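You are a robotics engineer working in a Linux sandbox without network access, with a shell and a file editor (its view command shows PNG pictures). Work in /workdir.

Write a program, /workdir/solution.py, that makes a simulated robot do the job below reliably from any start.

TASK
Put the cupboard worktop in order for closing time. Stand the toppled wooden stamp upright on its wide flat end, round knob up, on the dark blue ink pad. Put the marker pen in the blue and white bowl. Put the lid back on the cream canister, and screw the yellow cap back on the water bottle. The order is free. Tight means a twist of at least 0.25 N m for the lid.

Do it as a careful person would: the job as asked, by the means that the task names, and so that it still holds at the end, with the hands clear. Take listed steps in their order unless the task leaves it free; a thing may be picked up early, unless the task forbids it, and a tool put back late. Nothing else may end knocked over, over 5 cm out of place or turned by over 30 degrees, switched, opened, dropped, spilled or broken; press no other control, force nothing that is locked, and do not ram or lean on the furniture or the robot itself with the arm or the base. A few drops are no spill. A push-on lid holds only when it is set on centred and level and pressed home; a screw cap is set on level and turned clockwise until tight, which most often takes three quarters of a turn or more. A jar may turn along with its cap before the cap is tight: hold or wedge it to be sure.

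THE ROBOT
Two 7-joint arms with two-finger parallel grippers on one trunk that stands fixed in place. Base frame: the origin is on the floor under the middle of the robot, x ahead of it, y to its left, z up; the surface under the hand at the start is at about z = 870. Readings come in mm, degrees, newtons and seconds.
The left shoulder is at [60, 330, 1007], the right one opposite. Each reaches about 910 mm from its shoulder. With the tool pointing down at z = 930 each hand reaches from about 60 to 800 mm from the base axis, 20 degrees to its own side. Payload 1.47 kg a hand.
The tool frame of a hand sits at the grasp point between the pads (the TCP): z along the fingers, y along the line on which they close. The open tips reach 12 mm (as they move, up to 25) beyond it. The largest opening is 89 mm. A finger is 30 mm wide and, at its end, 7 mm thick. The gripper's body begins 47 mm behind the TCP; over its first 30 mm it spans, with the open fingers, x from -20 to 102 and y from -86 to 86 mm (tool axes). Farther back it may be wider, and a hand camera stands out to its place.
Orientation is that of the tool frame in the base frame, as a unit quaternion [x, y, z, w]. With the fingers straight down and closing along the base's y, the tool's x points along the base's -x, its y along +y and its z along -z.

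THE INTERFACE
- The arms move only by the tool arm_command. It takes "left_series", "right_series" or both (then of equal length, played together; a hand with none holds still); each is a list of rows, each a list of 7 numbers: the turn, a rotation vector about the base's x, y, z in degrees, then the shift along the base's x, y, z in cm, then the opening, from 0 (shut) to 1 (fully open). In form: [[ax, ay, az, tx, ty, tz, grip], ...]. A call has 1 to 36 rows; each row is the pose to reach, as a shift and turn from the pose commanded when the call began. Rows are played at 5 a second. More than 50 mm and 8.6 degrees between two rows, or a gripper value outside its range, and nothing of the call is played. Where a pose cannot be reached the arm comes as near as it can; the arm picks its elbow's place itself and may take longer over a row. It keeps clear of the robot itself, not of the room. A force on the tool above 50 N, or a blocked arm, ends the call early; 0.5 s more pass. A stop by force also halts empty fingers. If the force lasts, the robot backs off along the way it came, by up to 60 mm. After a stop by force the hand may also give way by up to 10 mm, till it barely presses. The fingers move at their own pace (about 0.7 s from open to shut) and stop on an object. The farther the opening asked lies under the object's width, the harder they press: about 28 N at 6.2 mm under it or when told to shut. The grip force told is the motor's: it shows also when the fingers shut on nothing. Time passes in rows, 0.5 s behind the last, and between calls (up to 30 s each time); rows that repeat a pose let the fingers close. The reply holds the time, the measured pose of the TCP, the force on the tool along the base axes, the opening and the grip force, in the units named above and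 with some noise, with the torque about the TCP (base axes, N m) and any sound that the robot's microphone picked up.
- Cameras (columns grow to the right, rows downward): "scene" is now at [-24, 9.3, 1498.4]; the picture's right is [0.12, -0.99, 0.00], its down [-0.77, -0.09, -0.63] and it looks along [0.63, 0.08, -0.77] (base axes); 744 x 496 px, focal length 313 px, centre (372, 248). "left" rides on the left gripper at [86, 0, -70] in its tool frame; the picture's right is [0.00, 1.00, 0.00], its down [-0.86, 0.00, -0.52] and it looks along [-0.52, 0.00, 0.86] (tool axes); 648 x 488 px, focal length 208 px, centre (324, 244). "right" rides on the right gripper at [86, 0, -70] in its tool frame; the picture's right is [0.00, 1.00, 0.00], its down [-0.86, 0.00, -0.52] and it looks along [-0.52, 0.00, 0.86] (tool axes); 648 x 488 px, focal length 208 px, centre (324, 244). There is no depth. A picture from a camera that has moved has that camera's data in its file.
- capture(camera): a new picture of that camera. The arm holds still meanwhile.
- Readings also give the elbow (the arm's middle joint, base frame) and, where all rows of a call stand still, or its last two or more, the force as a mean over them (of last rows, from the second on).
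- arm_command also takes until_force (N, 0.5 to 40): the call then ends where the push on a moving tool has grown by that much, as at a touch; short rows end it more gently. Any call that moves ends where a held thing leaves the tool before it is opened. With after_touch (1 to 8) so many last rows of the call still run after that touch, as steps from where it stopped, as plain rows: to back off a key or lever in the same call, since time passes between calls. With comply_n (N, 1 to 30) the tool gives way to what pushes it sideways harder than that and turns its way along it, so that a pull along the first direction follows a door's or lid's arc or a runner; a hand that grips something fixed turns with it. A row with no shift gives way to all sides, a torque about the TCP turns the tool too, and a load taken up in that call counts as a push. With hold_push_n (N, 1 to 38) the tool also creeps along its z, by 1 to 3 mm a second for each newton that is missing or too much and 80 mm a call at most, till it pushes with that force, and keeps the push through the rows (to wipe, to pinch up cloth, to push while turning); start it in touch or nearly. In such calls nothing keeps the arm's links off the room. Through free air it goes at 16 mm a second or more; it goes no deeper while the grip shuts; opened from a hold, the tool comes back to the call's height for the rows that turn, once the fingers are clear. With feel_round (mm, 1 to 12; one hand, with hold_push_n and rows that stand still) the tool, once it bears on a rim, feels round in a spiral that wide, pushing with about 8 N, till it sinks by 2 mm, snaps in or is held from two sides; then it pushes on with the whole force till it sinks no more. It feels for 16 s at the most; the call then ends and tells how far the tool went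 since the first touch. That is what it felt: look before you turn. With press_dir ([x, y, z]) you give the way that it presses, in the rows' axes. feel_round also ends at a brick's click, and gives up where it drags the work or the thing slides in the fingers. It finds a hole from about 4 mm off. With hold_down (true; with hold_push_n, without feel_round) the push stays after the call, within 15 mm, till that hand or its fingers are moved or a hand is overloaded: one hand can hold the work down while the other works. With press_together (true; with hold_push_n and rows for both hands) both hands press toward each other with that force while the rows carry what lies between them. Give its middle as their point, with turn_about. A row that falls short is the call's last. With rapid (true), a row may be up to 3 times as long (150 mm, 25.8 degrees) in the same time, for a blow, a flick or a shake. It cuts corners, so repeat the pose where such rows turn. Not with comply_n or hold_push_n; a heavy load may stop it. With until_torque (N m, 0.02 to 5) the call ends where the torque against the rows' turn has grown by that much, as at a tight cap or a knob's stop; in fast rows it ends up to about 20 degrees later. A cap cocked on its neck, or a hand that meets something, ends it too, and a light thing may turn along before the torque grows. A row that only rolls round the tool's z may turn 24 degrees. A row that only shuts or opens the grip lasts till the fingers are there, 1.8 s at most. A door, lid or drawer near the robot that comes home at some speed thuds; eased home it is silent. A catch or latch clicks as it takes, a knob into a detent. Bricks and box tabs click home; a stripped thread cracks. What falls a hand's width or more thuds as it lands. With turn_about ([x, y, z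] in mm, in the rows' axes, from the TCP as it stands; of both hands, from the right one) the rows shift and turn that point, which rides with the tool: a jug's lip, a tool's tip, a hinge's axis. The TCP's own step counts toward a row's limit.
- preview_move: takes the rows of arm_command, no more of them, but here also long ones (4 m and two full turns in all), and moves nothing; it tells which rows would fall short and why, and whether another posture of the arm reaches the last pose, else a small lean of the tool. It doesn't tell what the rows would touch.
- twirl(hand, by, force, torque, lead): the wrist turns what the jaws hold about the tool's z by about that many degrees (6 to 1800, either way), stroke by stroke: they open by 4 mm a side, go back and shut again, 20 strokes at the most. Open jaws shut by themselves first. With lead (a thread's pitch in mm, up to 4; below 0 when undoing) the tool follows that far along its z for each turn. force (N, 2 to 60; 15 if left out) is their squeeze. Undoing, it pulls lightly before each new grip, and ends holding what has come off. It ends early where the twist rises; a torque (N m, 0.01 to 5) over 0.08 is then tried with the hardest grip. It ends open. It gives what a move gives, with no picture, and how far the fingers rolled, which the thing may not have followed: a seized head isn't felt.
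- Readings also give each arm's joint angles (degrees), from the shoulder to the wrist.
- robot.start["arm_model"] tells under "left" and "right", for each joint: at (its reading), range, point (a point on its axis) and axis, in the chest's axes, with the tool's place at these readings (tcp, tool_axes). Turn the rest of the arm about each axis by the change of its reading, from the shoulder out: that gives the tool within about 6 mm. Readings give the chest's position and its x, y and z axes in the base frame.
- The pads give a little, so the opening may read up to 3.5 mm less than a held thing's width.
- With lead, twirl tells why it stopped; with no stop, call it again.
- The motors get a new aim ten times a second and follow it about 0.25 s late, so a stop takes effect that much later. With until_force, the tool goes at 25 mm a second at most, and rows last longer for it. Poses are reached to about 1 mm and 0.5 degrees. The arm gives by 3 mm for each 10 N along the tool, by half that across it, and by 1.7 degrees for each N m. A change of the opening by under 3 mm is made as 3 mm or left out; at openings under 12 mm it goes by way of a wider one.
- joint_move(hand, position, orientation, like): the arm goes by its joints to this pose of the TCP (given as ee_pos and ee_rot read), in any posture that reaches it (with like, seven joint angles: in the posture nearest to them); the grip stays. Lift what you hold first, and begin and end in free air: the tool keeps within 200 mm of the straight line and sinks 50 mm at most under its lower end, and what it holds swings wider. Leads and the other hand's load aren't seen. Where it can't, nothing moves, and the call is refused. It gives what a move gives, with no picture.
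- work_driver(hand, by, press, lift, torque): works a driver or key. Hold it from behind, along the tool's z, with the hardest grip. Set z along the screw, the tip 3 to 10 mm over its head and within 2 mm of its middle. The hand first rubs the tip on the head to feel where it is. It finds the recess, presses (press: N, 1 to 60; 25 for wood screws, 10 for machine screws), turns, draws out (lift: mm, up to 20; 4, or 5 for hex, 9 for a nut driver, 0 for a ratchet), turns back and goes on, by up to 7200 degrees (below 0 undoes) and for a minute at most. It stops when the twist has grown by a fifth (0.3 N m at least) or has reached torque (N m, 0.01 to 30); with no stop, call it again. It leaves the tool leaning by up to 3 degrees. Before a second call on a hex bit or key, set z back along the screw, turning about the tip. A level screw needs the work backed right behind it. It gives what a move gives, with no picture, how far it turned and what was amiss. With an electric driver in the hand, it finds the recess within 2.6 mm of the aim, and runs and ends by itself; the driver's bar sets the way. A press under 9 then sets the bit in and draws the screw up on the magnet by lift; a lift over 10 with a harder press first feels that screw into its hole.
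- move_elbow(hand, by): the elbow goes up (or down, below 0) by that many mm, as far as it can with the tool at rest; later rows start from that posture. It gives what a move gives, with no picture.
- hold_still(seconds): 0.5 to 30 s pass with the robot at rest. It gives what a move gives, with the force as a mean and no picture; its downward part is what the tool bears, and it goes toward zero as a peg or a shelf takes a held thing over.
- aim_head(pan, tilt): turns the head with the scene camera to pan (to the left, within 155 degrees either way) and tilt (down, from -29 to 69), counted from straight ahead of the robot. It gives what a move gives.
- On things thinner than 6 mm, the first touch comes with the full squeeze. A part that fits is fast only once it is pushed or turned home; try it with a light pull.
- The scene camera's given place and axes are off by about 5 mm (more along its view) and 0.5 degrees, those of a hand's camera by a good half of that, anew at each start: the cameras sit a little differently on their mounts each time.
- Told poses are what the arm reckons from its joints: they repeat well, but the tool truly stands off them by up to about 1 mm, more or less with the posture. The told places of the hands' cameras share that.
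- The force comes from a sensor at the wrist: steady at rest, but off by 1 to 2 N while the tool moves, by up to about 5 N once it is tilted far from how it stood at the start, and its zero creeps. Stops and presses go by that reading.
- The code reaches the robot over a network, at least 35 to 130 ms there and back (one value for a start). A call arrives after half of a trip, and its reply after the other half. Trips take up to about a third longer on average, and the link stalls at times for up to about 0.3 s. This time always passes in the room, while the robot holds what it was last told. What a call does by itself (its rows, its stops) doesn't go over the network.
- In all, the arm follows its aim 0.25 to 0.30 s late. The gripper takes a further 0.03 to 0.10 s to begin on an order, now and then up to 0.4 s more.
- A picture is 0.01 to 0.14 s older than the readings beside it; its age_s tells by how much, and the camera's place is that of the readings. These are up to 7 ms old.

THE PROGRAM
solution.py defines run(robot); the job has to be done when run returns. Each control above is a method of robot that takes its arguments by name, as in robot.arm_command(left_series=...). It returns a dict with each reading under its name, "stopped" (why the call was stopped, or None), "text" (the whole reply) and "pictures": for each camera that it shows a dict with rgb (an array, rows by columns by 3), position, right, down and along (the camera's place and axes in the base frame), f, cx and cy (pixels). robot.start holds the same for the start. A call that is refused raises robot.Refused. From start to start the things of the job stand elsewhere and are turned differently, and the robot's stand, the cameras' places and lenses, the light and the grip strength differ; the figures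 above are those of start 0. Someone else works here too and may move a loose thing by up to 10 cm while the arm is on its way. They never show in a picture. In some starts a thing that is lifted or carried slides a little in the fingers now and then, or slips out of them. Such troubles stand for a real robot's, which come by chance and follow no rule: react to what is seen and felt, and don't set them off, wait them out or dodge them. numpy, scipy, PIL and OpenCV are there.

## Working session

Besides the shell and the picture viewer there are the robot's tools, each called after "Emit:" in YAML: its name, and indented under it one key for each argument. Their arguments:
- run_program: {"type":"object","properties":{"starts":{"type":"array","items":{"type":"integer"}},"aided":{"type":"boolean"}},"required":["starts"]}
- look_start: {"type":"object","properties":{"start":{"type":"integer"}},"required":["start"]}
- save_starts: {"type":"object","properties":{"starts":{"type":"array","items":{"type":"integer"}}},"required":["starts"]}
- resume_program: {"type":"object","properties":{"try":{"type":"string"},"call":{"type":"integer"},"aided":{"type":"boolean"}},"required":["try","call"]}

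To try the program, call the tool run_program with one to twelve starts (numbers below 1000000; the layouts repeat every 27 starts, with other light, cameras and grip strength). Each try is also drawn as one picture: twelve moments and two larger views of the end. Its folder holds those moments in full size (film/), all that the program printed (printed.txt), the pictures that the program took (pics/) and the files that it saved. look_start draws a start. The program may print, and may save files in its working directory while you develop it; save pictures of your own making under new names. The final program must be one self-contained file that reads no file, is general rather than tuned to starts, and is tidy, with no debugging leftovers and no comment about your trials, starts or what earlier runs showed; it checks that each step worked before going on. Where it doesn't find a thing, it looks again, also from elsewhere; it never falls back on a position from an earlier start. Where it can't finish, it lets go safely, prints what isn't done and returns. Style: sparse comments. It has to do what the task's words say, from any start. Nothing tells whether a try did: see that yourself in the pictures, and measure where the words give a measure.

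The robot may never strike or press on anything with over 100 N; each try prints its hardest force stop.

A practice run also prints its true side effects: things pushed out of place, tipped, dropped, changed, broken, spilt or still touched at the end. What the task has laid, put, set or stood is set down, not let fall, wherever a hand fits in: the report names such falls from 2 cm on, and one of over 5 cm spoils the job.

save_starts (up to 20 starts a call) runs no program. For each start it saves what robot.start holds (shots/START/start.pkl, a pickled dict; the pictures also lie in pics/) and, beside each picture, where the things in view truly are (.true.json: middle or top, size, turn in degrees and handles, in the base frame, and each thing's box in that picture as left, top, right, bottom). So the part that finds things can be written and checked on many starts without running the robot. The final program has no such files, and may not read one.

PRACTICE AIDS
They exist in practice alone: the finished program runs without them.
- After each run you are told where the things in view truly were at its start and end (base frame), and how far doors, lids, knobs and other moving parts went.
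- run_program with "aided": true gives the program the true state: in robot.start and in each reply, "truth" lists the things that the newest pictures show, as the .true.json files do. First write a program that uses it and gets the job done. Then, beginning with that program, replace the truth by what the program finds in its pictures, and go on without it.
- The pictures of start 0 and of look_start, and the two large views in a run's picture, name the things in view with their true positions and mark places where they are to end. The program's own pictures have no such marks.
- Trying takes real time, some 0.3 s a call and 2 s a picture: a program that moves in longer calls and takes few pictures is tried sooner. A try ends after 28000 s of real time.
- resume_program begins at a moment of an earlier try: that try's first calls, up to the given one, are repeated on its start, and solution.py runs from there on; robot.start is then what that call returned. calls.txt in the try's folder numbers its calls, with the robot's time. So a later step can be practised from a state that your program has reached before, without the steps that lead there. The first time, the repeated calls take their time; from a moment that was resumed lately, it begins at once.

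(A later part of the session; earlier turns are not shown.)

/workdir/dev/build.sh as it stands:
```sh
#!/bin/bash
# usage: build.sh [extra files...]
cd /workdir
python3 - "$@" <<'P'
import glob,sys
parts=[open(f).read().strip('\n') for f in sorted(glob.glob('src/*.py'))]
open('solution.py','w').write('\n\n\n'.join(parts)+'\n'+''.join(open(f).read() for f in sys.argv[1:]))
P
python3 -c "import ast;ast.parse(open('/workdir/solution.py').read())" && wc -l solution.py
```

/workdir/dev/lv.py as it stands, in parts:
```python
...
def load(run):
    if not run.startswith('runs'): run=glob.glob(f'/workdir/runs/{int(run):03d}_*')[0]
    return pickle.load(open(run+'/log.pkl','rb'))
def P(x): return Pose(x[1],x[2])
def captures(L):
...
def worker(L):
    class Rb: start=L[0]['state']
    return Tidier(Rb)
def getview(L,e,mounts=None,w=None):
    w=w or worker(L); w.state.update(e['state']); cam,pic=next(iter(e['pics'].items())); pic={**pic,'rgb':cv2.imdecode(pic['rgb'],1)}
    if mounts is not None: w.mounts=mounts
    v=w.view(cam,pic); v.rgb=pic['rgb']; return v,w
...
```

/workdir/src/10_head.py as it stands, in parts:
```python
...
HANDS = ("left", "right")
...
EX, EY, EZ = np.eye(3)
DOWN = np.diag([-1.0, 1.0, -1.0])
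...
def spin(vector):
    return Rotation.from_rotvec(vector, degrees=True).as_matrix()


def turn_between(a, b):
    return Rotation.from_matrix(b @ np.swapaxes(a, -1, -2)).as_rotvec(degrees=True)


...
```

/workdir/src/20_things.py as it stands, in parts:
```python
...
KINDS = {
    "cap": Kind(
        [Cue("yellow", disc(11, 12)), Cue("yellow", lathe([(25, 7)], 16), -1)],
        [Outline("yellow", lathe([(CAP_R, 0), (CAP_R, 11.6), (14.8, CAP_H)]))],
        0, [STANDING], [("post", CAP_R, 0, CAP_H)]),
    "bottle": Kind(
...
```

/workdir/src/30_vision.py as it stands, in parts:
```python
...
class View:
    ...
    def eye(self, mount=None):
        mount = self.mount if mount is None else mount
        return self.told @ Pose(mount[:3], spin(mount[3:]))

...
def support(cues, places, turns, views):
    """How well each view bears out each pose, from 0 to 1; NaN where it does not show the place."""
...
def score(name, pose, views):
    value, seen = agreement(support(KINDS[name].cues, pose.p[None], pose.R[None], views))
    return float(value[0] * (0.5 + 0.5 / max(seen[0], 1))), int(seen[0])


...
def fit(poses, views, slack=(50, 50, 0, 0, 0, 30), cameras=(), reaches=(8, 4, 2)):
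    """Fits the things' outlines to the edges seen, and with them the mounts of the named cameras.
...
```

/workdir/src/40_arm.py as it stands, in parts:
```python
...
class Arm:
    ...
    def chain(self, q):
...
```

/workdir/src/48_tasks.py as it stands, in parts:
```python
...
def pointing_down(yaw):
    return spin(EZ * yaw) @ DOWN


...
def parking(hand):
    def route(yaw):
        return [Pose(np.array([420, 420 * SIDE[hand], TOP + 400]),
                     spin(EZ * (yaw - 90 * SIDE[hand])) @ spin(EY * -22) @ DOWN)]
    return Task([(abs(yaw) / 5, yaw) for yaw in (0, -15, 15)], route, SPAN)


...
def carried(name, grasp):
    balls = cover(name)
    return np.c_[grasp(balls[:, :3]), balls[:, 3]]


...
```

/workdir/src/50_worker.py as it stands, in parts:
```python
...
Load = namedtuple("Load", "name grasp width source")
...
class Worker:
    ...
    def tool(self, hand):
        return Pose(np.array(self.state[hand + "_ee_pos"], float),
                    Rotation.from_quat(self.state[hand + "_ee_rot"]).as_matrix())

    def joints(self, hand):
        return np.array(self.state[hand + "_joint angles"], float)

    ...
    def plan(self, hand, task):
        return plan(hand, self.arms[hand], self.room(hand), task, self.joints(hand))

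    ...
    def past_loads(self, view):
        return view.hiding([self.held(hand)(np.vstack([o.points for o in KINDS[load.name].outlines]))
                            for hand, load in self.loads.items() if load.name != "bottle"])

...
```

Emit:
run_program:
  starts: [0,8,2,3]
  aided: true

```text
start 0: the program ran to its end; ended at 205 s after 115 calls; force stops 0; side effects: marker is still touched; picture: runs/015_start0/film.png
truly, at the start (base frame, mm): rubber stamp middle [319.0, 265.0, 886.0], turned 100.0 degrees; ink pad middle [305.0, 153.0, 876.0], turned -38.0 degrees; water bottle middle [404.0, 1.0, 976.0], turned 59.0 degrees; canister middle [277.0, -162.0, 937.0], turned -107.0 degrees; marker pen middle [448.0, -368.0, 879.0], turned 174.0 degrees; cereal bowl middle [704.0, -239.0, 904.0], turned -23.0 degrees; spray bottle trigger middle [588.0, 157.0, 1095.0], turned to -0.0 degrees (shut 0.0, open 20.0); spray bottle middle [588.0, 121.0, 1005.0], turned -90.0 degrees; roll of bin bags middle [444.0, 280.0, 896.0], turned 90.0 degrees; lid middle [268.0, -50.0, 876.0], turned 90.0 degrees; lid middle [488.0, -250.0, 892.0], turned 90.0 degrees; sev crumb middle [296.0, 294.0, 872.0], turned 157.0 degrees; sev crumb middle [264.0, 294.0, 872.0], turned 168.0 degrees; sev crumb middle [293.0, 320.0, 872.0], turned 149.0 degrees; sev crumb middle [269.0, 318.0, 872.0], turned 180.0 degrees; sev crumb middle [298.0, 342.0, 872.0], turned -117.0 degrees
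truly, at the end (base frame, mm): rubber stamp middle [319.0, 265.0, 886.0], turned 100.0 degrees; ink pad middle [305.0, 153.0, 876.0], turned -38.0 degrees; water bottle middle [404.0, 1.0, 976.0], turned 55.0 degrees; canister middle [278.0, -161.0, 937.0], turned -106.0 degrees; marker pen middle [659.0, -254.0, 1198.0], turned -60.0 degrees; cereal bowl middle [704.0, -239.0, 904.0], turned -23.0 degrees; spray bottle trigger middle [588.0, 157.0, 1095.0], turned to -0.0 degrees (shut 0.0, open 20.0); lid middle [404.0, 1.0, 1080.0], turned 166.0 degrees; roll of bin bags middle [444.0, 280.0, 896.0], turned 90.0 degrees; microfibre cloth middle [399.0, 571.0, 873.0], its own corners [[573.0, 411.0, 873.0], [558.0, 734.0, 873.0], [235.0, 725.0, 874.0], [250.0, 402.0, 873.0]], 100% lying open; lid middle [278.0, -161.0, 1013.0], turned 133.0 degrees
truly, parts that move: spray bottle trigger turns from 0 (shut) to 20 (open) degrees: -0 at the start, -0 to -0 on the way, -0 at the end; right store cupboard door turns from 0 (shut) to 108 (open) degrees: 0 at the start, 0 to 0 on the way, 0 at the end
cap -0.1 0.2 {'bottle': np.float64(0.819672131147541), 'cap': np.float64(0.5777777777777777)}
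Trouble: the bowl is not where it was.
Trouble: joint_move was refused: it found no way there; nothing moved.
Trouble: joint_move was refused: it found no way there; nothing moved.
Trouble: joint_move was refused: it found no way there; nothing moved.
Not done: the pen is not on or in the bowl.
Not done: the stamp is not on or in the pad.

start 8: the program ran to its end; ended at 229 s after 119 calls; force stops 0; side effects: marker is still touched; picture: runs/015_start8/film.png
truly, at the start (base frame, mm): rubber stamp middle [423.0, 263.0, 886.0], turned 105.0 degrees; ink pad middle [396.0, 200.0, 876.0], turned 6.0 degrees; water bottle middle [387.0, 53.0, 976.0], turned -58.0 degrees; canister middle [426.0, -306.0, 937.0], turned -148.0 degrees; marker pen middle [447.0, -113.0, 879.0], turned -90.0 degrees; cereal bowl middle [644.0, -27.0, 904.0], turned -92.0 degrees; spray bottle trigger middle [674.0, 157.0, 1095.0], turned to -0.0 degrees (shut 0.0, open 20.0); lid middle [354.0, -50.0, 876.0], turned 90.0 degrees; spray bottle middle [674.0, 121.0, 1005.0], turned -90.0 degrees; roll of bin bags middle [544.0, 280.0, 896.0], turned 90.0 degrees; lid middle [574.0, -250.0, 892.0], turned 90.0 degrees
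truly, at the end (base frame, mm): rubber stamp middle [423.0, 263.0, 886.0], turned 105.0 degrees; ink pad middle [396.0, 200.0, 876.0], turned 6.0 degrees; water bottle middle [386.0, 53.0, 976.0], turned -58.0 degrees; canister middle [426.0, -306.0, 937.0], turned -148.0 degrees; marker pen middle [580.0, 27.0, 1199.0], turned -149.0 degrees; cereal bowl middle [644.0, -27.0, 904.0], turned -92.0 degrees; spray bottle trigger middle [674.0, 157.0, 1095.0], turned to -0.0 degrees (shut 0.0, open 20.0); lid middle [386.0, 53.0, 1080.0], turned -24.0 degrees; lid middle [426.0, -306.0, 1013.0], turned 90.0 degrees; spray bottle middle [674.0, 121.0, 1005.0], turned -90.0 degrees; roll of bin bags middle [544.0, 280.0, 896.0], turned 90.0 degrees
truly, parts that move: spray bottle trigger turns from 0 (shut) to 20 (open) degrees: -0 at the start, -0 to -0 on the way, -0 at the end; right store cupboard door turns from 0 (shut) to 108 (open) degrees: 0 at the start, 0 to 0 on the way, 0 at the end
cap 0.1 1.4 {'bottle': np.float64(0.9508196721311475), 'cap': np.float64(0.6721311475409836)}
Trouble: the bowl is not where it was.
Trouble: joint_move was refused: it found no way there; nothing moved.
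Trouble: joint_move was refused: it found no way there; nothing moved.
Trouble: joint_move was refused: it found no way there; nothing moved.
Not done: the pen is not on or in the bowl.
Not done: the stamp is not on or in the pad.

start 2: the program ran to its end; ended at 100 s after 58 calls; force stops 0; side effects: none; picture: runs/015_start2/film.png
truly, at the start (base frame, mm): rubber stamp middle [321.0, 235.0, 886.0], turned 80.0 degrees; ink pad middle [282.0, 162.0, 876.0], turned -122.0 degrees; water bottle middle [374.0, -264.0, 976.0], turned -164.0 degrees; canister middle [268.0, -393.0, 937.0], turned -39.0 degrees; marker pen middle [321.0, -43.0, 879.0], turned -92.0 degrees; cereal bowl middle [690.0, -212.0, 904.0], turned -20.0 degrees; spray bottle trigger middle [587.0, 107.0, 1095.0], turned to -0.0 degrees (shut 0.0, open 20.0); lid middle [267.0, -100.0, 876.0], turned 90.0 degrees; spray bottle middle [587.0, 71.0, 1005.0], turned -90.0 degrees; lid middle [487.0, -300.0, 892.0], turned 90.0 degrees; roll of bin bags middle [444.0, 230.0, 896.0], turned 90.0 degrees; sev crumb middle [268.0, 269.0, 872.0], turned -178.0 degrees; sev crumb middle [295.0, 274.0, 872.0], turned 146.0 degrees; sev crumb middle [270.0, 293.0, 872.0], turned -114.0 degrees
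truly, at the end (base frame, mm): rubber stamp middle [321.0, 235.0, 886.0], turned 80.0 degrees; ink pad middle [282.0, 162.0, 876.0], turned -122.0 degrees; water bottle middle [374.0, -264.0, 976.0], turned -164.0 degrees; canister middle [268.0, -393.0, 937.0], turned -39.0 degrees; marker pen middle [321.0, -43.0, 879.0], turned -92.0 degrees; cereal bowl middle [690.0, -212.0, 904.0], turned -20.0 degrees; spray bottle trigger middle [587.0, 107.0, 1095.0], turned to -0.0 degrees (shut 0.0, open 20.0); lid middle [487.0, -300.0, 892.0], turned 90.0 degrees; microfibre cloth middle [399.0, 521.0, 873.0], its own corners [[573.0, 361.0, 873.0], [558.0, 684.0, 873.0], [235.0, 675.0, 874.0], [250.0, 352.0, 873.0]], 100% lying open; roll of bin bags middle [444.0, 230.0, 896.0], turned 90.0 degrees
truly, parts that move: spray bottle trigger turns from 0 (shut) to 20 (open) degrees: -0 at the start, -0 to -0 on the way, -0 at the end
Trouble: no free way for the left arm.
Trouble: no free way for the left arm.
Trouble: no free way for the left arm.
Trouble: no free way for the left arm.
Not done: the cap is not on or in the bottle.
Not done: the lid is not on or in the canister.
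Not done: the pen is not on or in the bowl.
Not done: the stamp is not on or in the pad.

start 3: the program ran to its end; ended at 626 s after 356 calls; force stops 0; side effects: stamp is still touched; picture: runs/015_start3/film.png
truly, at the start (base frame, mm): rubber stamp middle [419.0, 215.0, 886.0], turned 100.0 degrees; ink pad middle [359.0, 12.0, 876.0], turned -50.0 degrees; water bottle middle [653.0, -247.0, 976.0], turned -4.0 degrees; canister middle [418.0, -375.0, 937.0], turned 94.0 degrees; marker pen middle [610.0, -132.0, 879.0], turned 38.0 degrees; cereal bowl middle [799.0, -210.0, 904.0], turned 89.0 degrees; spray bottle trigger middle [720.0, 4.0, 1095.0], turned to -0.0 degrees (shut 0.0, open 20.0); lid middle [400.0, -202.0, 876.0], turned 90.0 degrees; spray bottle middle [720.0, -32.0, 1005.0], turned -90.0 degrees; roll of bin bags middle [544.0, 230.0, 896.0], turned 90.0 degrees
truly, at the end (base frame, mm): rubber stamp middle [359.0, 11.0, 923.0], turned 130.0 degrees; ink pad middle [359.0, 12.0, 876.0], turned -50.0 degrees; water bottle middle [652.0, -245.0, 976.0], turned -14.0 degrees; canister middle [419.0, -373.0, 937.0], turned 94.0 degrees; marker pen middle [816.0, -196.0, 919.0], turned 45.0 degrees; cereal bowl middle [799.0, -210.0, 904.0], turned 89.0 degrees; lid middle [419.0, -373.0, 1013.0], turned 89.0 degrees; roll of bin bags middle [544.0, 230.0, 896.0], turned 90.0 degrees; lid middle [652.0, -245.0, 1080.0], turned 133.0 degrees; spray bottle middle [720.0, -32.0, 1005.0], turned -90.0 degrees; spray bottle trigger middle [720.0, 4.0, 1095.0], turned to -0.0 degrees (shut 0.0, open 20.0)
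truly, parts that move: spray bottle trigger turns from 0 (shut) to 20 (open) degrees: -0 at the start, -0 to -0 on the way, -0 at the end; right store cupboard door turns from 0 (shut) to 108 (open) degrees: 0 at the start, 0 to 0 on the way, 0 at the end
Trouble: no free way for the left arm.
cap -0.5 1.2 {'bottle': np.float64(0.8688524590163934), 'cap': np.float64(0.6111111111111112)}
Trouble: the lid did not snap home.
Trouble: the fingers missed the pen.
pen 432
Trouble: the fingers met something on their way to the stamp.
Trouble: the stamp slipped out of the fingers.
Trouble: the pad is not where it was.
Trouble: the stamp is not where it was.
Trouble: the pad is not where it was.
Not done: the stamp is not on or in the pad.
```

```bash
cd /workdir; python3 dev/lv.py runs/015_start0 t 106 130 | cut -c1-170; python3 dev/lv.py runs/015_start2 t 1 60 | cut -c1-150 | grep -v capture | head -70
```

```text
106 t   0.0 capture scene  
107 t   0.0 capture right  
      load [ 0.4 -0.2 17.9] [   0.1 -179.3    6.1] pen [ 712.4 -247.5  989.2] err [ 0.4  1.5 -0.8] lean 21.1 21
      located bowl [ 704.5 -239.3  904. ] err [ 0.5 -0.3  0. ]
108 t 194.5 arm_com r [702.4, -245.0, 1006.4] F[-0.7, -0.8, 0.3] op16.3   
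109 t 199.5 arm_com r [703.5, -245.1, 944.2] F[-0.8, -0.7, 0.4] op16.3 until_force=3  
   > confirm right bowl
110 t   0.0 capture right  
      TROUBLE locate the bowl is not where it was
      located bowl [ 704.5 -239.3  904. ] err [ 0.5 -0.3  0. ]
      TROUBLE confirm the bowl is not where it was
      TROUBLE put_pen_away the bowl is not where it was
   > recover
   > park left
111 t 201.6 arm_com r [703.3, -244.5, 984.6] F[-0.7, -0.6, 0.1] op16.3   
   > park right
112 t 204.4 arm_com r [652.9, -250.3, 1216.0] F[-0.7, -0.6, 0.1] op16.3   
      TROUBLE park joint_move was refused: it found no way there; nothing moved
      TROUBLE recover joint_move was refused: it found no way there; nothing moved
   > recover
   > park left
   > park right
      TROUBLE park joint_move was refused: it found no way there; nothing moved
      TROUBLE recover joint_move was refused: it found no way there; nothing moved
   > recover
   > park left
   > park right
      TROUBLE park joint_move was refused: it found no way there; nothing moved
      TROUBLE recover joint_move was refused: it found no way there; nothing moved
  1 t   3.9 [cpu 3] aim_hea   
   > take_stock
   > park left
  2 t   4.9 arm_com l [319.9, -9.8, 1215.4] F[0.1, 0.1, 0.2] op88.8   
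  3 t   9.6 joint_m l [420.0, 420.1, 1269.7] F[-0.3, 0.0, 0.4] op88.8   
  4 t  10.3 arm_com l [420.1, 419.9, 1269.6] F[-0.2, 0.2, 0.4] op88.8   
   > park right
  5 t  11.6 arm_com r [338.6, -399.2, 1270.4] F[0.3, 0.3, -0.3] op88.8   
  6 t  14.8 arm_com r [420.1, -420.3, 1269.9] F[0.4, 0.3, -0.1] op88.8   
 10 t  19.8 [cpu 2] arm_com l [415.2, 139.1, 1269.6] F[0.1, -0.2, 0.0] op88.8   
 11 t  21.0 arm_com l [424.3, 134.4, 1224.9] F[-0.1, 0.2, 0.5] op88.8   
   > park left
 13 t  22.3 arm_com l [415.0, 139.7, 1270.0] F[0.0, 0.4, 0.2] op88.8   
 14 t  24.8 arm_com l [419.6, 420.0, 1270.3] F[-0.4, 0.0, 0.4] op88.8   
 15 t  29.1 arm_com r [424.1, -165.1, 1270.3] F[0.0, 0.0, -0.1] op88.8   
 16 t  30.2 arm_com r [423.6, -165.6, 1225.2] F[0.0, 0.4, 0.1] op88.8   
   > park right
 18 t  31.6 arm_com r [423.3, -166.0, 1270.2] F[0.1, 0.2, 0.2] op88.8   
 19 t  35.5 arm_com r [420.0, -420.7, 1270.0] F[0.1, 0.0, 0.0] op88.8   
      TROUBLE take_stock no free way for the left arm
      TROUBLE get_ready no free way for the left arm
       canister [ 268.4 -394.2  937.5] err [ 0.4 -1.2  0.5]
       bowl [ 693.1 -211.5  904. ] err [3.1 0.5 0. ]
       lid [ 486.9 -299.9  892. ] err [-0.1  0.1  0. ]
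       pad [282.4 163.6 876.5] err [0.4 1.6 0.5]
       roll [436.5 227.5 896. ] err [-7.5 -2.5  0. ]
       spray [ 576.5   71.  1005. ] err [-10.5   0.    0. ]
       cap [ 265.7 -100.1  876.6] err [-1.3 -0.1  0.6]
       bottle [ 374.9 -263.4  976.5] err [0.9 0.6 0.5]
       stamp [319.  232.9 886. ] err [-2.  -2.1  0. ]
       pen [317.8 -44.6 879. ] err [-3.2 -1.6  0. ]
       {'scene': [-1.97, -0.73, -1.56, 0.31, -0.02, 0.21], 'left': [-1.54, 2.32, 3.01, -0.03, 0.04, 0.23], 'right': [-0.11, 0.44, 2.85, -0.02, -0.04, 
   > recover
   > park left
   > park right
   > take_stock
   > park left
   > park right
 23 t  45.3 arm_com l [415.4, 139.5, 1269.5] F[0.1, 0.5, 0.2] op88.8   
 24 t  46.4 arm_com l [423.9, 135.2, 1224.1] F[0.2, 0.6, -0.4] op88.8   
   > park left
 26 t  47.8 arm_com l [415.1, 140.2, 1269.7] F[0.0, 0.1, -0.1] op88.8   
 27 t  50.1 arm_com l [420.1, 420.4, 1270.1] F[0.1, 0.0, 0.3] op88.8   
 28 t  53.6 arm_com r [419.9, -148.8, 1270.6] F[0.0, 0.2, 0.0] op88.8   
 29 t  54.7 arm_com r [419.3, -150.4, 1224.6] F[0.3, -0.1, -0.1] op88.8   
   > park right
 31 t  56.0 arm_com r [419.0, -149.0, 1269.9] F[0.0, 0.2, -0.1] op88.8   
 32 t  59.2 arm_com r [419.7, -419.4, 1270.2] F[0.0, 0.0, -0.4] op88.8   
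      TROUBLE take_stock no free way for the left arm
      TROUBLE recover no free way for the left arm
   > recover
   > park right
   > park left
   > take_stock
   > park left
   > park right
 36 t  65.4 arm_com l [414.3, 139.6, 1268.9] F[-0.1, 0.0, -0.1] op88.8   
 37 t  66.6 arm_com l [423.6, 135.6, 1224.3] F[0.0, 0.0, 0.3] op88.8   
   > park left
 39 t  67.9 arm_com l [423.1, 136.0, 1270.5] F[-0.1, 0.3, 0.1] op88.8   
 40 t  70.3 arm_com l [419.7, 420.5, 1269.7] F[0.0, -0.2, 0.3] op88.8   
 41 t  73.7 arm_com r [420.1, -149.6, 1269.4] F[0.2, 0.0, -0.2] op88.8   
 42 t  74.9 arm_com r [420.5, -150.7, 1225.2] F[0.2, -0.2, 0.0] op88.8   
   > park right
 44 t  76.2 arm_com r [420.6, -150.4, 1270.0] F[0.2, -0.2, -0.4] op88.8   
 45 t  79.4 arm_com r [419.7, -420.6, 1269.9] F[0.1, 0.1, -0.2] op88.8   
      TROUBLE take_stock no free way for the left arm
      TROUBLE recover no free way for the left arm
   > recover
   > park left
```

```bash
cd /workdir; cat > /tmp/a.py <<'E'
import sys; sys.path.insert(0,'/workdir/dev')
from lv import *
def restore(L,n=None):
    calls=[e for e in L if e['kind']=='call']; e=calls[-1 if n is None else n-1]
    w=worker(L); w.state.update(e['state']); w.calibrated=set(HANDS); w.mounts=e['mounts']
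    w.at={k:P(v) for k,v in e['at'].items()}; w.loads={h:Load(l[1],P(l[2]),l[3],None) for h,l in e['loads'].items()}
    w.aims={h:w.tool(h) for h in HANDS}; w.wall=max(740,w.at['bowl'].p[0]+75)
    return w,e
if __name__=='__main__':
  for run in ('runs/015_start0','runs/015_start8'):
    L=load(run); w,e=restore(L)
    task=parking('right')._replace(load=carried(*w.loads['right'][:2])); way=w.plan('right',task); q=w.joints('right')
    print(q,way.posture,way.cost,way.lead[0].p,way.lead[1].p)
    path=q+np.linspace(0,1,16)[:,None]*(way.posture-q); tcp,R=w.arms['right'].chain(path)[:2]
    print(np.linalg.norm(tcp-np.linspace(tcp[0],tcp[-1],16),axis=1).max(),tcp[:,2].min(),np.degrees(np.arccos(-R[:,2,2])))
    n,e,nxt=captures(L)[-1]; w,e=restore(L,n); v,w=getview(L,e,None,w); v=w.past_loads(v)
    p,qq=fit({'bowl':w.at['bowl']},[v],(30,30,0,0,0,0)); print(p['bowl'].p,qq,score('bowl',p['bowl'],[v]),[support([c],p['bowl'].p[None],np.eye(3)[None],[v]) for c in KINDS['bowl'].cues])
  L=load('runs/015_start2'); V=[]
  for n,e,nxt in captures(L)[:5]:
    w,_=restore(L,20); V.append(getview(L,e,None,w)[0])
  w,_=restore(L,20)
  for k,p in w.at.items(): print(k,np.round(score(k,p,V),2),support(KINDS[k].cues,p.p[None],p.R[None],V).T*100)
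E
cp /tmp/a.py dev/rs.py; python3 /tmp/a.py
```

```text
[  23.9   15.4  -13.5   63.8  -11.4   82.7 -111.1] [-31.9  -1.4   2.7  68.1  22.8 122.3  71.6] 29.62306171208009 [ 652.5 -250.2 1216.2] [ 420. -420. 1270.]
50.03087499926671 1215.3105682278808 [23.8 20.6 17.5 14.5 11.7  9.3  7.4  6.6  7.1  8.6 10.6 12.8 15.2 17.5 19.8 22. ]
[ 704.8 -239.5  870. ] {'bowl': np.float64(0.41304347826086957)} (0.0, 0) [array([[0.3]]), array([[nan]]), array([[1.]])]Traceback (most recent call last):
  File "/tmp/a.py", line 12, in <module>
    task=parking('right')._replace(load=carried(*w.loads['right'][:2])); way=w.plan('right',task); q=w.joints('right')
                                                 ~~~~~~~^^^^^^^^^
KeyError: 'right'
```

```bash
cd /workdir; sed -i "s/L=load(run); w,e=restore(L)$/L=load(run); w,e=restore(L); h=list(w.loads)[0]/; s/parking('right')/parking(h)/; s/w.loads\['right'\]/w.loads[h]/; s/w.plan('right',task); q=w.joints('right')/w.plan(h,task); q=w.joints(h)/; s/w.arms\['right'\]/w.arms[h]/" dev/rs.py; python3 dev/rs.py
cat > dev/x4.py <<'E'

def _real_run(robot):
    st=robot.start; q=np.array(st['right_joint angles']); print(q)
    R=spin(EZ*90)@spin(EY*-22)@DOWN
    def jm(p,R,like):
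        try:
            a=dict(hand='right',position=list(map(float,p)),orientation=Rotation.from_matrix(R).as_quat().tolist())
            if like is not None: a['like']=list(map(float,like))
            r=robot.joint_move(**a); print('ok',r['right_joint angles']); return True
        except robot.Refused as e: print(e); return False
    like=[-31.9,-1.4,2.7,68.1,22.8,122.3,71.6]
    if jm([420,-420,1270],R,like): return
    if jm([420,-420,1270],R,None): return
    if jm([420,-420,1220],R,like): return
    if jm([420,-420,1270],spin(EZ*60)@spin(EY*-22)@DOWN,None): return
    if jm([420,-420,1270],spin(EZ*120)@spin(EY*-22)@DOWN,None): return
    if jm([420,-420,1270],Rotation.from_quat(st['right_ee_rot']).as_matrix(),None): return
E
dev/build.sh dev/log.py dev/x4.py
```

```text
[  23.9   15.4  -13.5   63.8  -11.4   82.7 -111.1] [-31.9  -1.4   2.7  68.1  22.8 122.3  71.6] 29.62306171208009 [ 652.5 -250.2 1216.2] [ 420. -420. 1270.]
50.03087499926671 1215.3105682278808 [23.8 20.6 17.5 14.5 11.7  9.3  7.4  6.6  7.1  8.6 10.6 12.8 15.2 17.5 19.8 22. ]
[ 704.8 -239.5  870. ] {'bowl': np.float64(0.41304347826086957)} (0.0, 0) [array([[0.3]]), array([[nan]]), array([[1.]])]
[  33.7   15.8    5.2   62.8  -19.3   84.8 -113.1] [-31.9  -1.3   2.7  68.   22.8 122.3  71.6] 29.549977639398 [ 573.9   26.  1215.3] [ 420.  420. 1270.]
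77.61795630497726 1215.048462652672 [24.4 21.2 18.1 15.1 12.1  9.2  6.6  4.8  4.6  6.2  8.6 11.2 13.9 16.7 19.4 22. ]
[645.5 -25.9 870. ] {'bowl': np.float64(0.2717391304347826)} (0.0, 0) [array([[0.3]]), array([[nan]]), array([[1.]])]
canister [0.7 4. ] [[92.2  0.  93.6  nan 68.7]]
bowl [0.7 4. ] [[90.5  6.2 58.5 72.4  nan]]
lid [0.8 5. ] [[ 13.9  34.5  99.7  94.9 100. ]]
pad [0.8 5. ] [[100.   95.1   3.1  42.5  93.2]]
roll [0.3 4. ] [[58.4  3.8  0.1  1.9  nan]]
spray [0.6 4. ] [[82.5 39.5  8.2 19.8  nan]]
cap [0.9 5. ] [[100.   60.7  78.4  97.4  52.5]]
bottle [0.5 5. ] [[54.5  0.   1.6 62.6 70.9]]
stamp [0.4 5. ] [[69.8 36.7  0.1  2.9 28.9]]
pen [0.5 5. ] [[59.8 35.5  0.  78.3  8.3]]
1565 solution.py
```

Emit:
resume_program:
  try: "runs/015_start0"
  call: 112
  aided: true

```text
start 0: the program ran to its end; ended at 207 s after 6 calls; force stops 0; side effects: marker is still touched; picture: runs/016_start0/film.png
truly, at the start (base frame, mm): rubber stamp middle [319.0, 265.0, 886.0], turned 100.0 degrees; ink pad middle [305.0, 153.0, 876.0], turned -38.0 degrees; water bottle middle [404.0, 1.0, 976.0], turned 59.0 degrees; canister middle [277.0, -162.0, 937.0], turned -107.0 degrees; marker pen middle [448.0, -368.0, 879.0], turned 174.0 degrees; cereal bowl middle [704.0, -239.0, 904.0], turned -23.0 degrees; spray bottle trigger middle [588.0, 157.0, 1095.0], turned to -0.0 degrees (shut 0.0, open 20.0); spray bottle middle [588.0, 121.0, 1005.0], turned -90.0 degrees; roll of bin bags middle [444.0, 280.0, 896.0], turned 90.0 degrees; lid middle [268.0, -50.0, 876.0], turned 90.0 degrees; lid middle [488.0, -250.0, 892.0], turned 90.0 degrees; sev crumb middle [296.0, 294.0, 872.0], turned 157.0 degrees; sev crumb middle [264.0,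 294.0, 872.0], turned 168.0 degrees; sev crumb middle [293.0, 320.0, 872.0], turned 149.0 degrees; sev crumb middle [269.0, 318.0, 872.0], turned 180.0 degrees; sev crumb middle [298.0, 342.0, 872.0], turned -117.0 degrees
truly, at the end (base frame, mm): rubber stamp middle [319.0, 265.0, 886.0], turned 100.0 degrees; ink pad middle [305.0, 153.0, 876.0], turned -38.0 degrees; water bottle middle [404.0, 1.0, 976.0], turned 55.0 degrees; canister middle [278.0, -161.0, 937.0], turned -106.0 degrees; marker pen middle [426.0, -424.0, 1253.0], turned -60.0 degrees; cereal bowl middle [704.0, -239.0, 904.0], turned -23.0 degrees; spray bottle trigger middle [588.0, 157.0, 1095.0], turned to -0.0 degrees (shut 0.0, open 20.0); lid middle [278.0, -161.0, 1013.0], turned 133.0 degrees; roll of bin bags middle [444.0, 280.0, 896.0], turned 90.0 degrees; sev crumb middle [298.0, 342.0, 872.0], turned -117.0 degrees; microfibre cloth middle [399.0, 571.0, 873.0], its own corners [[573.0, 411.0, 873.0], [558.0, 734.0, 873.0], [235.0, 725.0, 874.0], [250.0, 402.0, 873.0]], 100% lying open; sev crumb middle [293.0, 320.0, 872.0], turned 149.0 degrees; sev crumb middle [266.0, 367.0, 872.0], turned 147.0 degrees; sev crumb middle [270.0, 343.0, 872.0], turned -114.0 degrees; sev crumb middle [296.0, 294.0, 872.0], turned 157.0 degrees; sev crumb middle [269.0, 318.0, 872.0], turned 180.0 degrees
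truly, parts that move: spray bottle trigger turns from 0 (shut) to 20 (open) degrees: -0 at the start, -0 to -0 on the way, -0 at the end
[  23.9   15.4  -13.5   63.8  -11.4   82.7 -111.1]
it found no way there; nothing moved
it found no way there; nothing moved
it found no way there; nothing moved
it found no way there; nothing moved
it found no way there; nothing moved
ok [-7.2, -29.1, -1.1, 101.3, -8.5, 85.4, -131.6]
```

```bash
cd /workdir; cat > dev/x4.py <<'E'

def _real_run(robot):
    st=robot.start; q=np.array(st['right_joint angles']); R0=Rotation.from_quat(st['right_ee_rot']).as_matrix(); p0=[470,-330,1230]
    def jm(p,R,like=None):
        try:
            a=dict(hand='right',position=list(map(float,p)),orientation=Rotation.from_matrix(R).as_quat().tolist())
            if like is not None: a['like']=list(map(float,like))
            r=robot.joint_move(**a); return r['right_joint angles']
        except robot.Refused as e: return None
    q0=jm(p0,R0); print(q0)
    for tag,v in [('z',EZ*a) for a in (-90,90,170)]+[('x',EX*a) for a in (15,25,40,-25,-60)]+[('y',EY*a) for a in (15,25,40)]:
        r=jm([450,-300,1230],spin(v)@R0); print(v,r)
        if r: print('  back',jm(p0,R0,q0) is not None)
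    print('wrap',jm(p0,spin(EZ*-70)@R0), jm(p0,spin(EZ*-110)@R0), jm(p0,spin(EZ*70)@R0), jm(p0,spin(EZ*110)@R0))
E
dev/build.sh dev/log.py dev/x4.py
```

```text
1562 solution.py
```

Emit:
resume_program:
  try: "runs/015_start0"
  call: 112
  aided: true

```text
start 0: the program ran to its end; ended at 260 s after 27 calls; force stops 0; side effects: marker is still touched; picture: runs/017_start0/film.png
truly, at the start (base frame, mm): rubber stamp middle [319.0, 265.0, 886.0], turned 100.0 degrees; ink pad middle [305.0, 153.0, 876.0], turned -38.0 degrees; water bottle middle [404.0, 1.0, 976.0], turned 59.0 degrees; canister middle [277.0, -162.0, 937.0], turned -107.0 degrees; marker pen middle [448.0, -368.0, 879.0], turned 174.0 degrees; cereal bowl middle [704.0, -239.0, 904.0], turned -23.0 degrees; spray bottle trigger middle [588.0, 157.0, 1095.0], turned to -0.0 degrees (shut 0.0, open 20.0); spray bottle middle [588.0, 121.0, 1005.0], turned -90.0 degrees; roll of bin bags middle [444.0, 280.0, 896.0], turned 90.0 degrees; lid middle [268.0, -50.0, 876.0], turned 90.0 degrees; lid middle [488.0, -250.0, 892.0], turned 90.0 degrees; sev crumb middle [296.0, 294.0, 872.0], turned 157.0 degrees; sev crumb middle [264.0, 294.0, 872.0], turned 168.0 degrees; sev crumb middle [293.0, 320.0, 872.0], turned 149.0 degrees; sev crumb middle [269.0, 318.0, 872.0], turned 180.0 degrees; sev crumb middle [298.0, 342.0, 872.0], turned -117.0 degrees
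truly, at the end (base frame, mm): rubber stamp middle [319.0, 265.0, 886.0], turned 100.0 degrees; ink pad middle [305.0, 153.0, 876.0], turned -38.0 degrees; water bottle middle [404.0, 1.0, 976.0], turned 55.0 degrees; canister middle [278.0, -161.0, 937.0], turned -106.0 degrees; marker pen middle [469.0, -327.0, 1210.0], turned 50.0 degrees; cereal bowl middle [704.0, -239.0, 904.0], turned -23.0 degrees; lid middle [278.0, -161.0, 1013.0], turned 133.0 degrees; spray bottle trigger middle [588.0, 157.0, 1095.0], turned to -0.0 degrees (shut 0.0, open 20.0); lid middle [404.0, 1.0, 1080.0], turned 166.0 degrees; roll of bin bags middle [444.0, 280.0, 896.0], turned 90.0 degrees; microfibre cloth middle [399.0, 571.0, 873.0], its own corners [[573.0, 411.0, 873.0], [558.0, 734.0, 873.0], [235.0, 725.0, 874.0], [250.0, 402.0, 873.0]], 100% lying open
truly, parts that move: spray bottle trigger turns from 0 (shut) to 20 (open) degrees: -0 at the start, -0 to -0 on the way, -0 at the end
[14.4, -24.1, -4.5, 104.2, -16.4, 80.8, -112.4]
[ -0.  -0. -90.] [24.1, 5.2, -8.0, 66.8, -19.5, 123.5, -24.7]
  back True
[ 0.  0. 90.] [-86.4, -35.4, 43.2, 94.5, 50.9, 113.5, 118.3]
  back True
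[  0.   0. 170.] [3.9, 10.8, -12.0, 58.5, 18.3, 130.5, 69.0]
  back True
[15.  0.  0.] [20.1, -28.3, -10.8, 106.4, -5.6, 80.5, -110.1]
  back True
[25.  0.  0.] [26.4, -30.7, -18.9, 108.0, -0.2, 78.3, -109.4]
  back True
[40.  0.  0.] [36.2, -35.6, -30.4, 111.4, 6.5, 74.8, -108.3]
  back True
[-25.  -0.  -0.] [8.0, -23.6, 14.8, 107.4, -34.6, 87.4, -105.8]
  back True
[-60.  -0.  -0.] [0.9, -20.2, 32.9, 116.7, -60.9, 95.3, -101.8]
  back True
[ 0. 15.  0.] [4.5, -13.6, 6.1, 88.9, -10.5, 100.1, -115.4]
  back True
[ 0. 25.  0.] [15.1, -3.6, -3.3, 76.2, -11.0, 113.0, -116.4]
  back True
[ 0. 40.  0.] [13.8, 12.9, -4.4, 54.4, -9.5, 132.5, -121.8]
  back True
wrap [12.2, -0.2, 2.4, 75.1, -23.8, 113.1, -45.5] [23.6, 17.1, -21.1, 50.8, -11.7, 131.4, -16.1] [-100.0, -44.5, 43.7, 95.4, 58.7, 114.5, 129.2] [-88.1, -15.7, 57.6, 82.4, 37.9, 112.3, 108.2]
```

```bash
cd /workdir; cat > dev/x4.py <<'E'

def _real_run(robot):
    st=robot.start; q=np.array(st['right_joint angles']); R0=Rotation.from_quat(st['right_ee_rot']).as_matrix(); p0=st['right_ee_pos']
    def jm(p,R,like=None):
        try:
            a=dict(hand='right',position=list(map(float,p)),orientation=Rotation.from_matrix(R).as_quat().tolist())
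            if like is not None: a['like']=list(map(float,like))
            r=robot.joint_move(**a); return r['right_joint angles']
        except robot.Refused as e: return None
    R=spin(EZ*90)@spin(EY*-22)@DOWN
    print(turn_between(R0,R),R0[2],R[2])
    def test(tag,p,Rt,home=p0):
        r=jm(p,Rt); print(tag,r)
        if r: print('  back',jm(home,R0,q) is not None)
    for t in (0.3,0.5,0.7,0.85): test(t,[420,-420,1270],spin(turn_between(R0,R)*t)@R0)
    test('down',[420,-420,1270],pointing_down(90))
    test('other lean',[420,-420,1270],spin(EZ*90)@spin(EY*20)@DOWN)
    test('near',[560,-330,1230],R)
    for p in ([596,-246,1214],[470,-330,1230],[420,-420,1270]):
        print(p,jm(p,R0,q)); test('park',[420,-420,1270],R,p)
E
dev/build.sh dev/log.py dev/x4.py
```

```text
1568 solution.py
```

Emit:
resume_program:
  try: "runs/015_start0"
  call: 112
  aided: true

```text
start 0: the program ran to its end; ended at 242 s after 17 calls; force stops 0; side effects: marker is still touched; picture: runs/018_start0/film.png
truly, at the start (base frame, mm): rubber stamp middle [319.0, 265.0, 886.0], turned 100.0 degrees; ink pad middle [305.0, 153.0, 876.0], turned -38.0 degrees; water bottle middle [404.0, 1.0, 976.0], turned 59.0 degrees; canister middle [277.0, -162.0, 937.0], turned -107.0 degrees; marker pen middle [448.0, -368.0, 879.0], turned 174.0 degrees; cereal bowl middle [704.0, -239.0, 904.0], turned -23.0 degrees; spray bottle trigger middle [588.0, 157.0, 1095.0], turned to -0.0 degrees (shut 0.0, open 20.0); spray bottle middle [588.0, 121.0, 1005.0], turned -90.0 degrees; roll of bin bags middle [444.0, 280.0, 896.0], turned 90.0 degrees; lid middle [268.0, -50.0, 876.0], turned 90.0 degrees; lid middle [488.0, -250.0, 892.0], turned 90.0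 degrees; sev crumb middle [296.0, 294.0, 872.0], turned 157.0 degrees; sev crumb middle [264.0, 294.0, 872.0], turned 168.0 degrees; sev crumb middle [293.0, 320.0, 872.0], turned 149.0 degrees; sev crumb middle [269.0, 318.0, 872.0], turned 180.0 degrees; sev crumb middle [298.0, 342.0, 872.0], turned -117.0 degrees
truly, at the end (base frame, mm): rubber stamp middle [319.0, 265.0, 886.0], turned 100.0 degrees; ink pad middle [305.0, 153.0, 876.0], turned -38.0 degrees; water bottle middle [404.0, 1.0, 976.0], turned 55.0 degrees; canister middle [278.0, -161.0, 937.0], turned -106.0 degrees; marker pen middle [423.0, -419.0, 1250.0], turned -60.0 degrees; cereal bowl middle [704.0, -239.0, 904.0], turned -23.0 degrees; spray bottle trigger middle [588.0, 157.0, 1095.0], turned to -0.0 degrees (shut 0.0, open 20.0); lid middle [278.0, -161.0, 1013.0], turned 133.0 degrees; roll of bin bags middle [444.0, 280.0, 896.0], turned 90.0 degrees; microfibre cloth middle [399.0, 571.0, 873.0], its own corners [[573.0, 411.0, 873.0], [558.0, 734.0, 873.0], [235.0, 725.0, 874.0], [250.0, 402.0, 873.0]], 100% lying open
truly, parts that move: spray bottle trigger turns from 0 (shut) to 20 (open) degrees: -0 at the start, -0 to -0 on the way, -0 at the end
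[-14.30248155  -5.96077172 144.78443263] [-0.34941807  0.20138344 -0.91506925] [-0.37460659  0.         -0.92718385]
0.3 [35.1, -39.3, -28.9, 102.6, -17.9, 85.6, -161.9]
  back True
0.5 None
0.7 None
0.85 None
down None
other lean [-38.1, -14.3, 29.0, 81.6, -13.2, 107.1, 75.7]
  back True
near None
[596, -246, 1214] [22.9, 2.0, -7.5, 80.9, -15.9, 79.6, -106.3]
park None
[470, -330, 1230] [25.4, -24.7, -12.0, 103.8, -20.7, 82.3, -109.3]
park [-19.2, -1.5, -9.5, 68.3, 22.4, 122.0, 71.7]
  back True
[420, -420, 1270] [-7.9, -29.0, -0.8, 101.2, -7.9, 85.5, -131.8]
park [-24.5, -1.6, -4.3, 68.4, 22.4, 122.0, 71.8]
  back True
```

```bash
cd /workdir; cat > /tmp/a.py <<'E'
import sys; sys.path.insert(0,'/workdir/dev')
from rs import *
w,e=restore(load('runs/015_start0')); arm=w.arms['right']; q0=w.joints('right')
park=[-31.9,-1.4,2.7,68.1,22.8,122.3,71.6]; qa=[14.4,-24.1,-4.5,104.2,-16.4,80.8,-112.4]
C=[('F',q0,park),('F',[22.9,2.0,-7.5,80.9,-15.9,79.6,-106.3],park),('ok',q0,[35.1,-39.3,-28.9,102.6,-17.9,85.6,-161.9]),('ok',q0,[-38.1,-14.3,29.0,81.6,-13.2,107.1,75.7]),
('ok',[25.4,-24.7,-12.0,103.8,-20.7,82.3,-109.3],[-19.2,-1.5,-9.5,68.3,22.4,122.0,71.7]),('ok',[-7.9,-29.0,-0.8,101.2,-7.9,85.5,-131.8],[-24.5,-1.6,-4.3,68.4,22.4,122.0,71.8]),
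('ok',qa,[24.1,5.2,-8.0,66.8,-19.5,123.5,-24.7]),('ok',qa,[-86.4,-35.4,43.2,94.5,50.9,113.5,118.3]),('ok',qa,[3.9,10.8,-12.0,58.5,18.3,130.5,69.0]),('ok',[23.6,17.1,-21.1,50.8,-11.7,131.4,-16.1],[-100.0,-44.5,43.7,95.4,58.7,114.5,129.2])]
for t,a,b in C:
    a,b=np.array(a),np.array(b); tcp,R=arm.chain(a+np.linspace(0,1,21)[:,None]*(b-a))[:2]; g=R[:,2,:]
    ang=lambda u:np.degrees(np.arccos(np.clip(g@u,-1,1)))
    print(t,'end %.0f from start %.0f from end %.0f min %.0f'%(ang(g[0])[-1],ang(g[0]).max(),ang(g[-1]).max(),np.minimum(ang(g[0]),ang(g[-1])).max()),'stray %.0f'%np.linalg.norm(tcp-np.linspace(tcp[0],tcp[-1],21),axis=1).max())
E
python3 /tmp/a.py
```

```text
F end 12 from start 31 from end 29 min 29 stray 50
F end 12 from start 29 from end 28 min 28 stray 42
ok end 5 from start 5 from end 5 min 2 stray 48
ok end 42 from start 42 from end 42 min 23 stray 45
ok end 12 from start 30 from end 28 min 28 stray 16
ok end 12 from start 34 from end 32 min 32 stray 8
ok end 0 from start 7 from end 7 min 7 stray 9
ok end 0 from start 37 from end 38 min 37 stray 56
ok end 0 from start 25 from end 25 min 25 stray 12
ok end 0 from start 21 from end 21 min 21 stray 132
```

```bash
cd /workdir; python3 dev/lv.py runs/015_start2 p 7 8 9 12 17
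```

```text
(no output)
```

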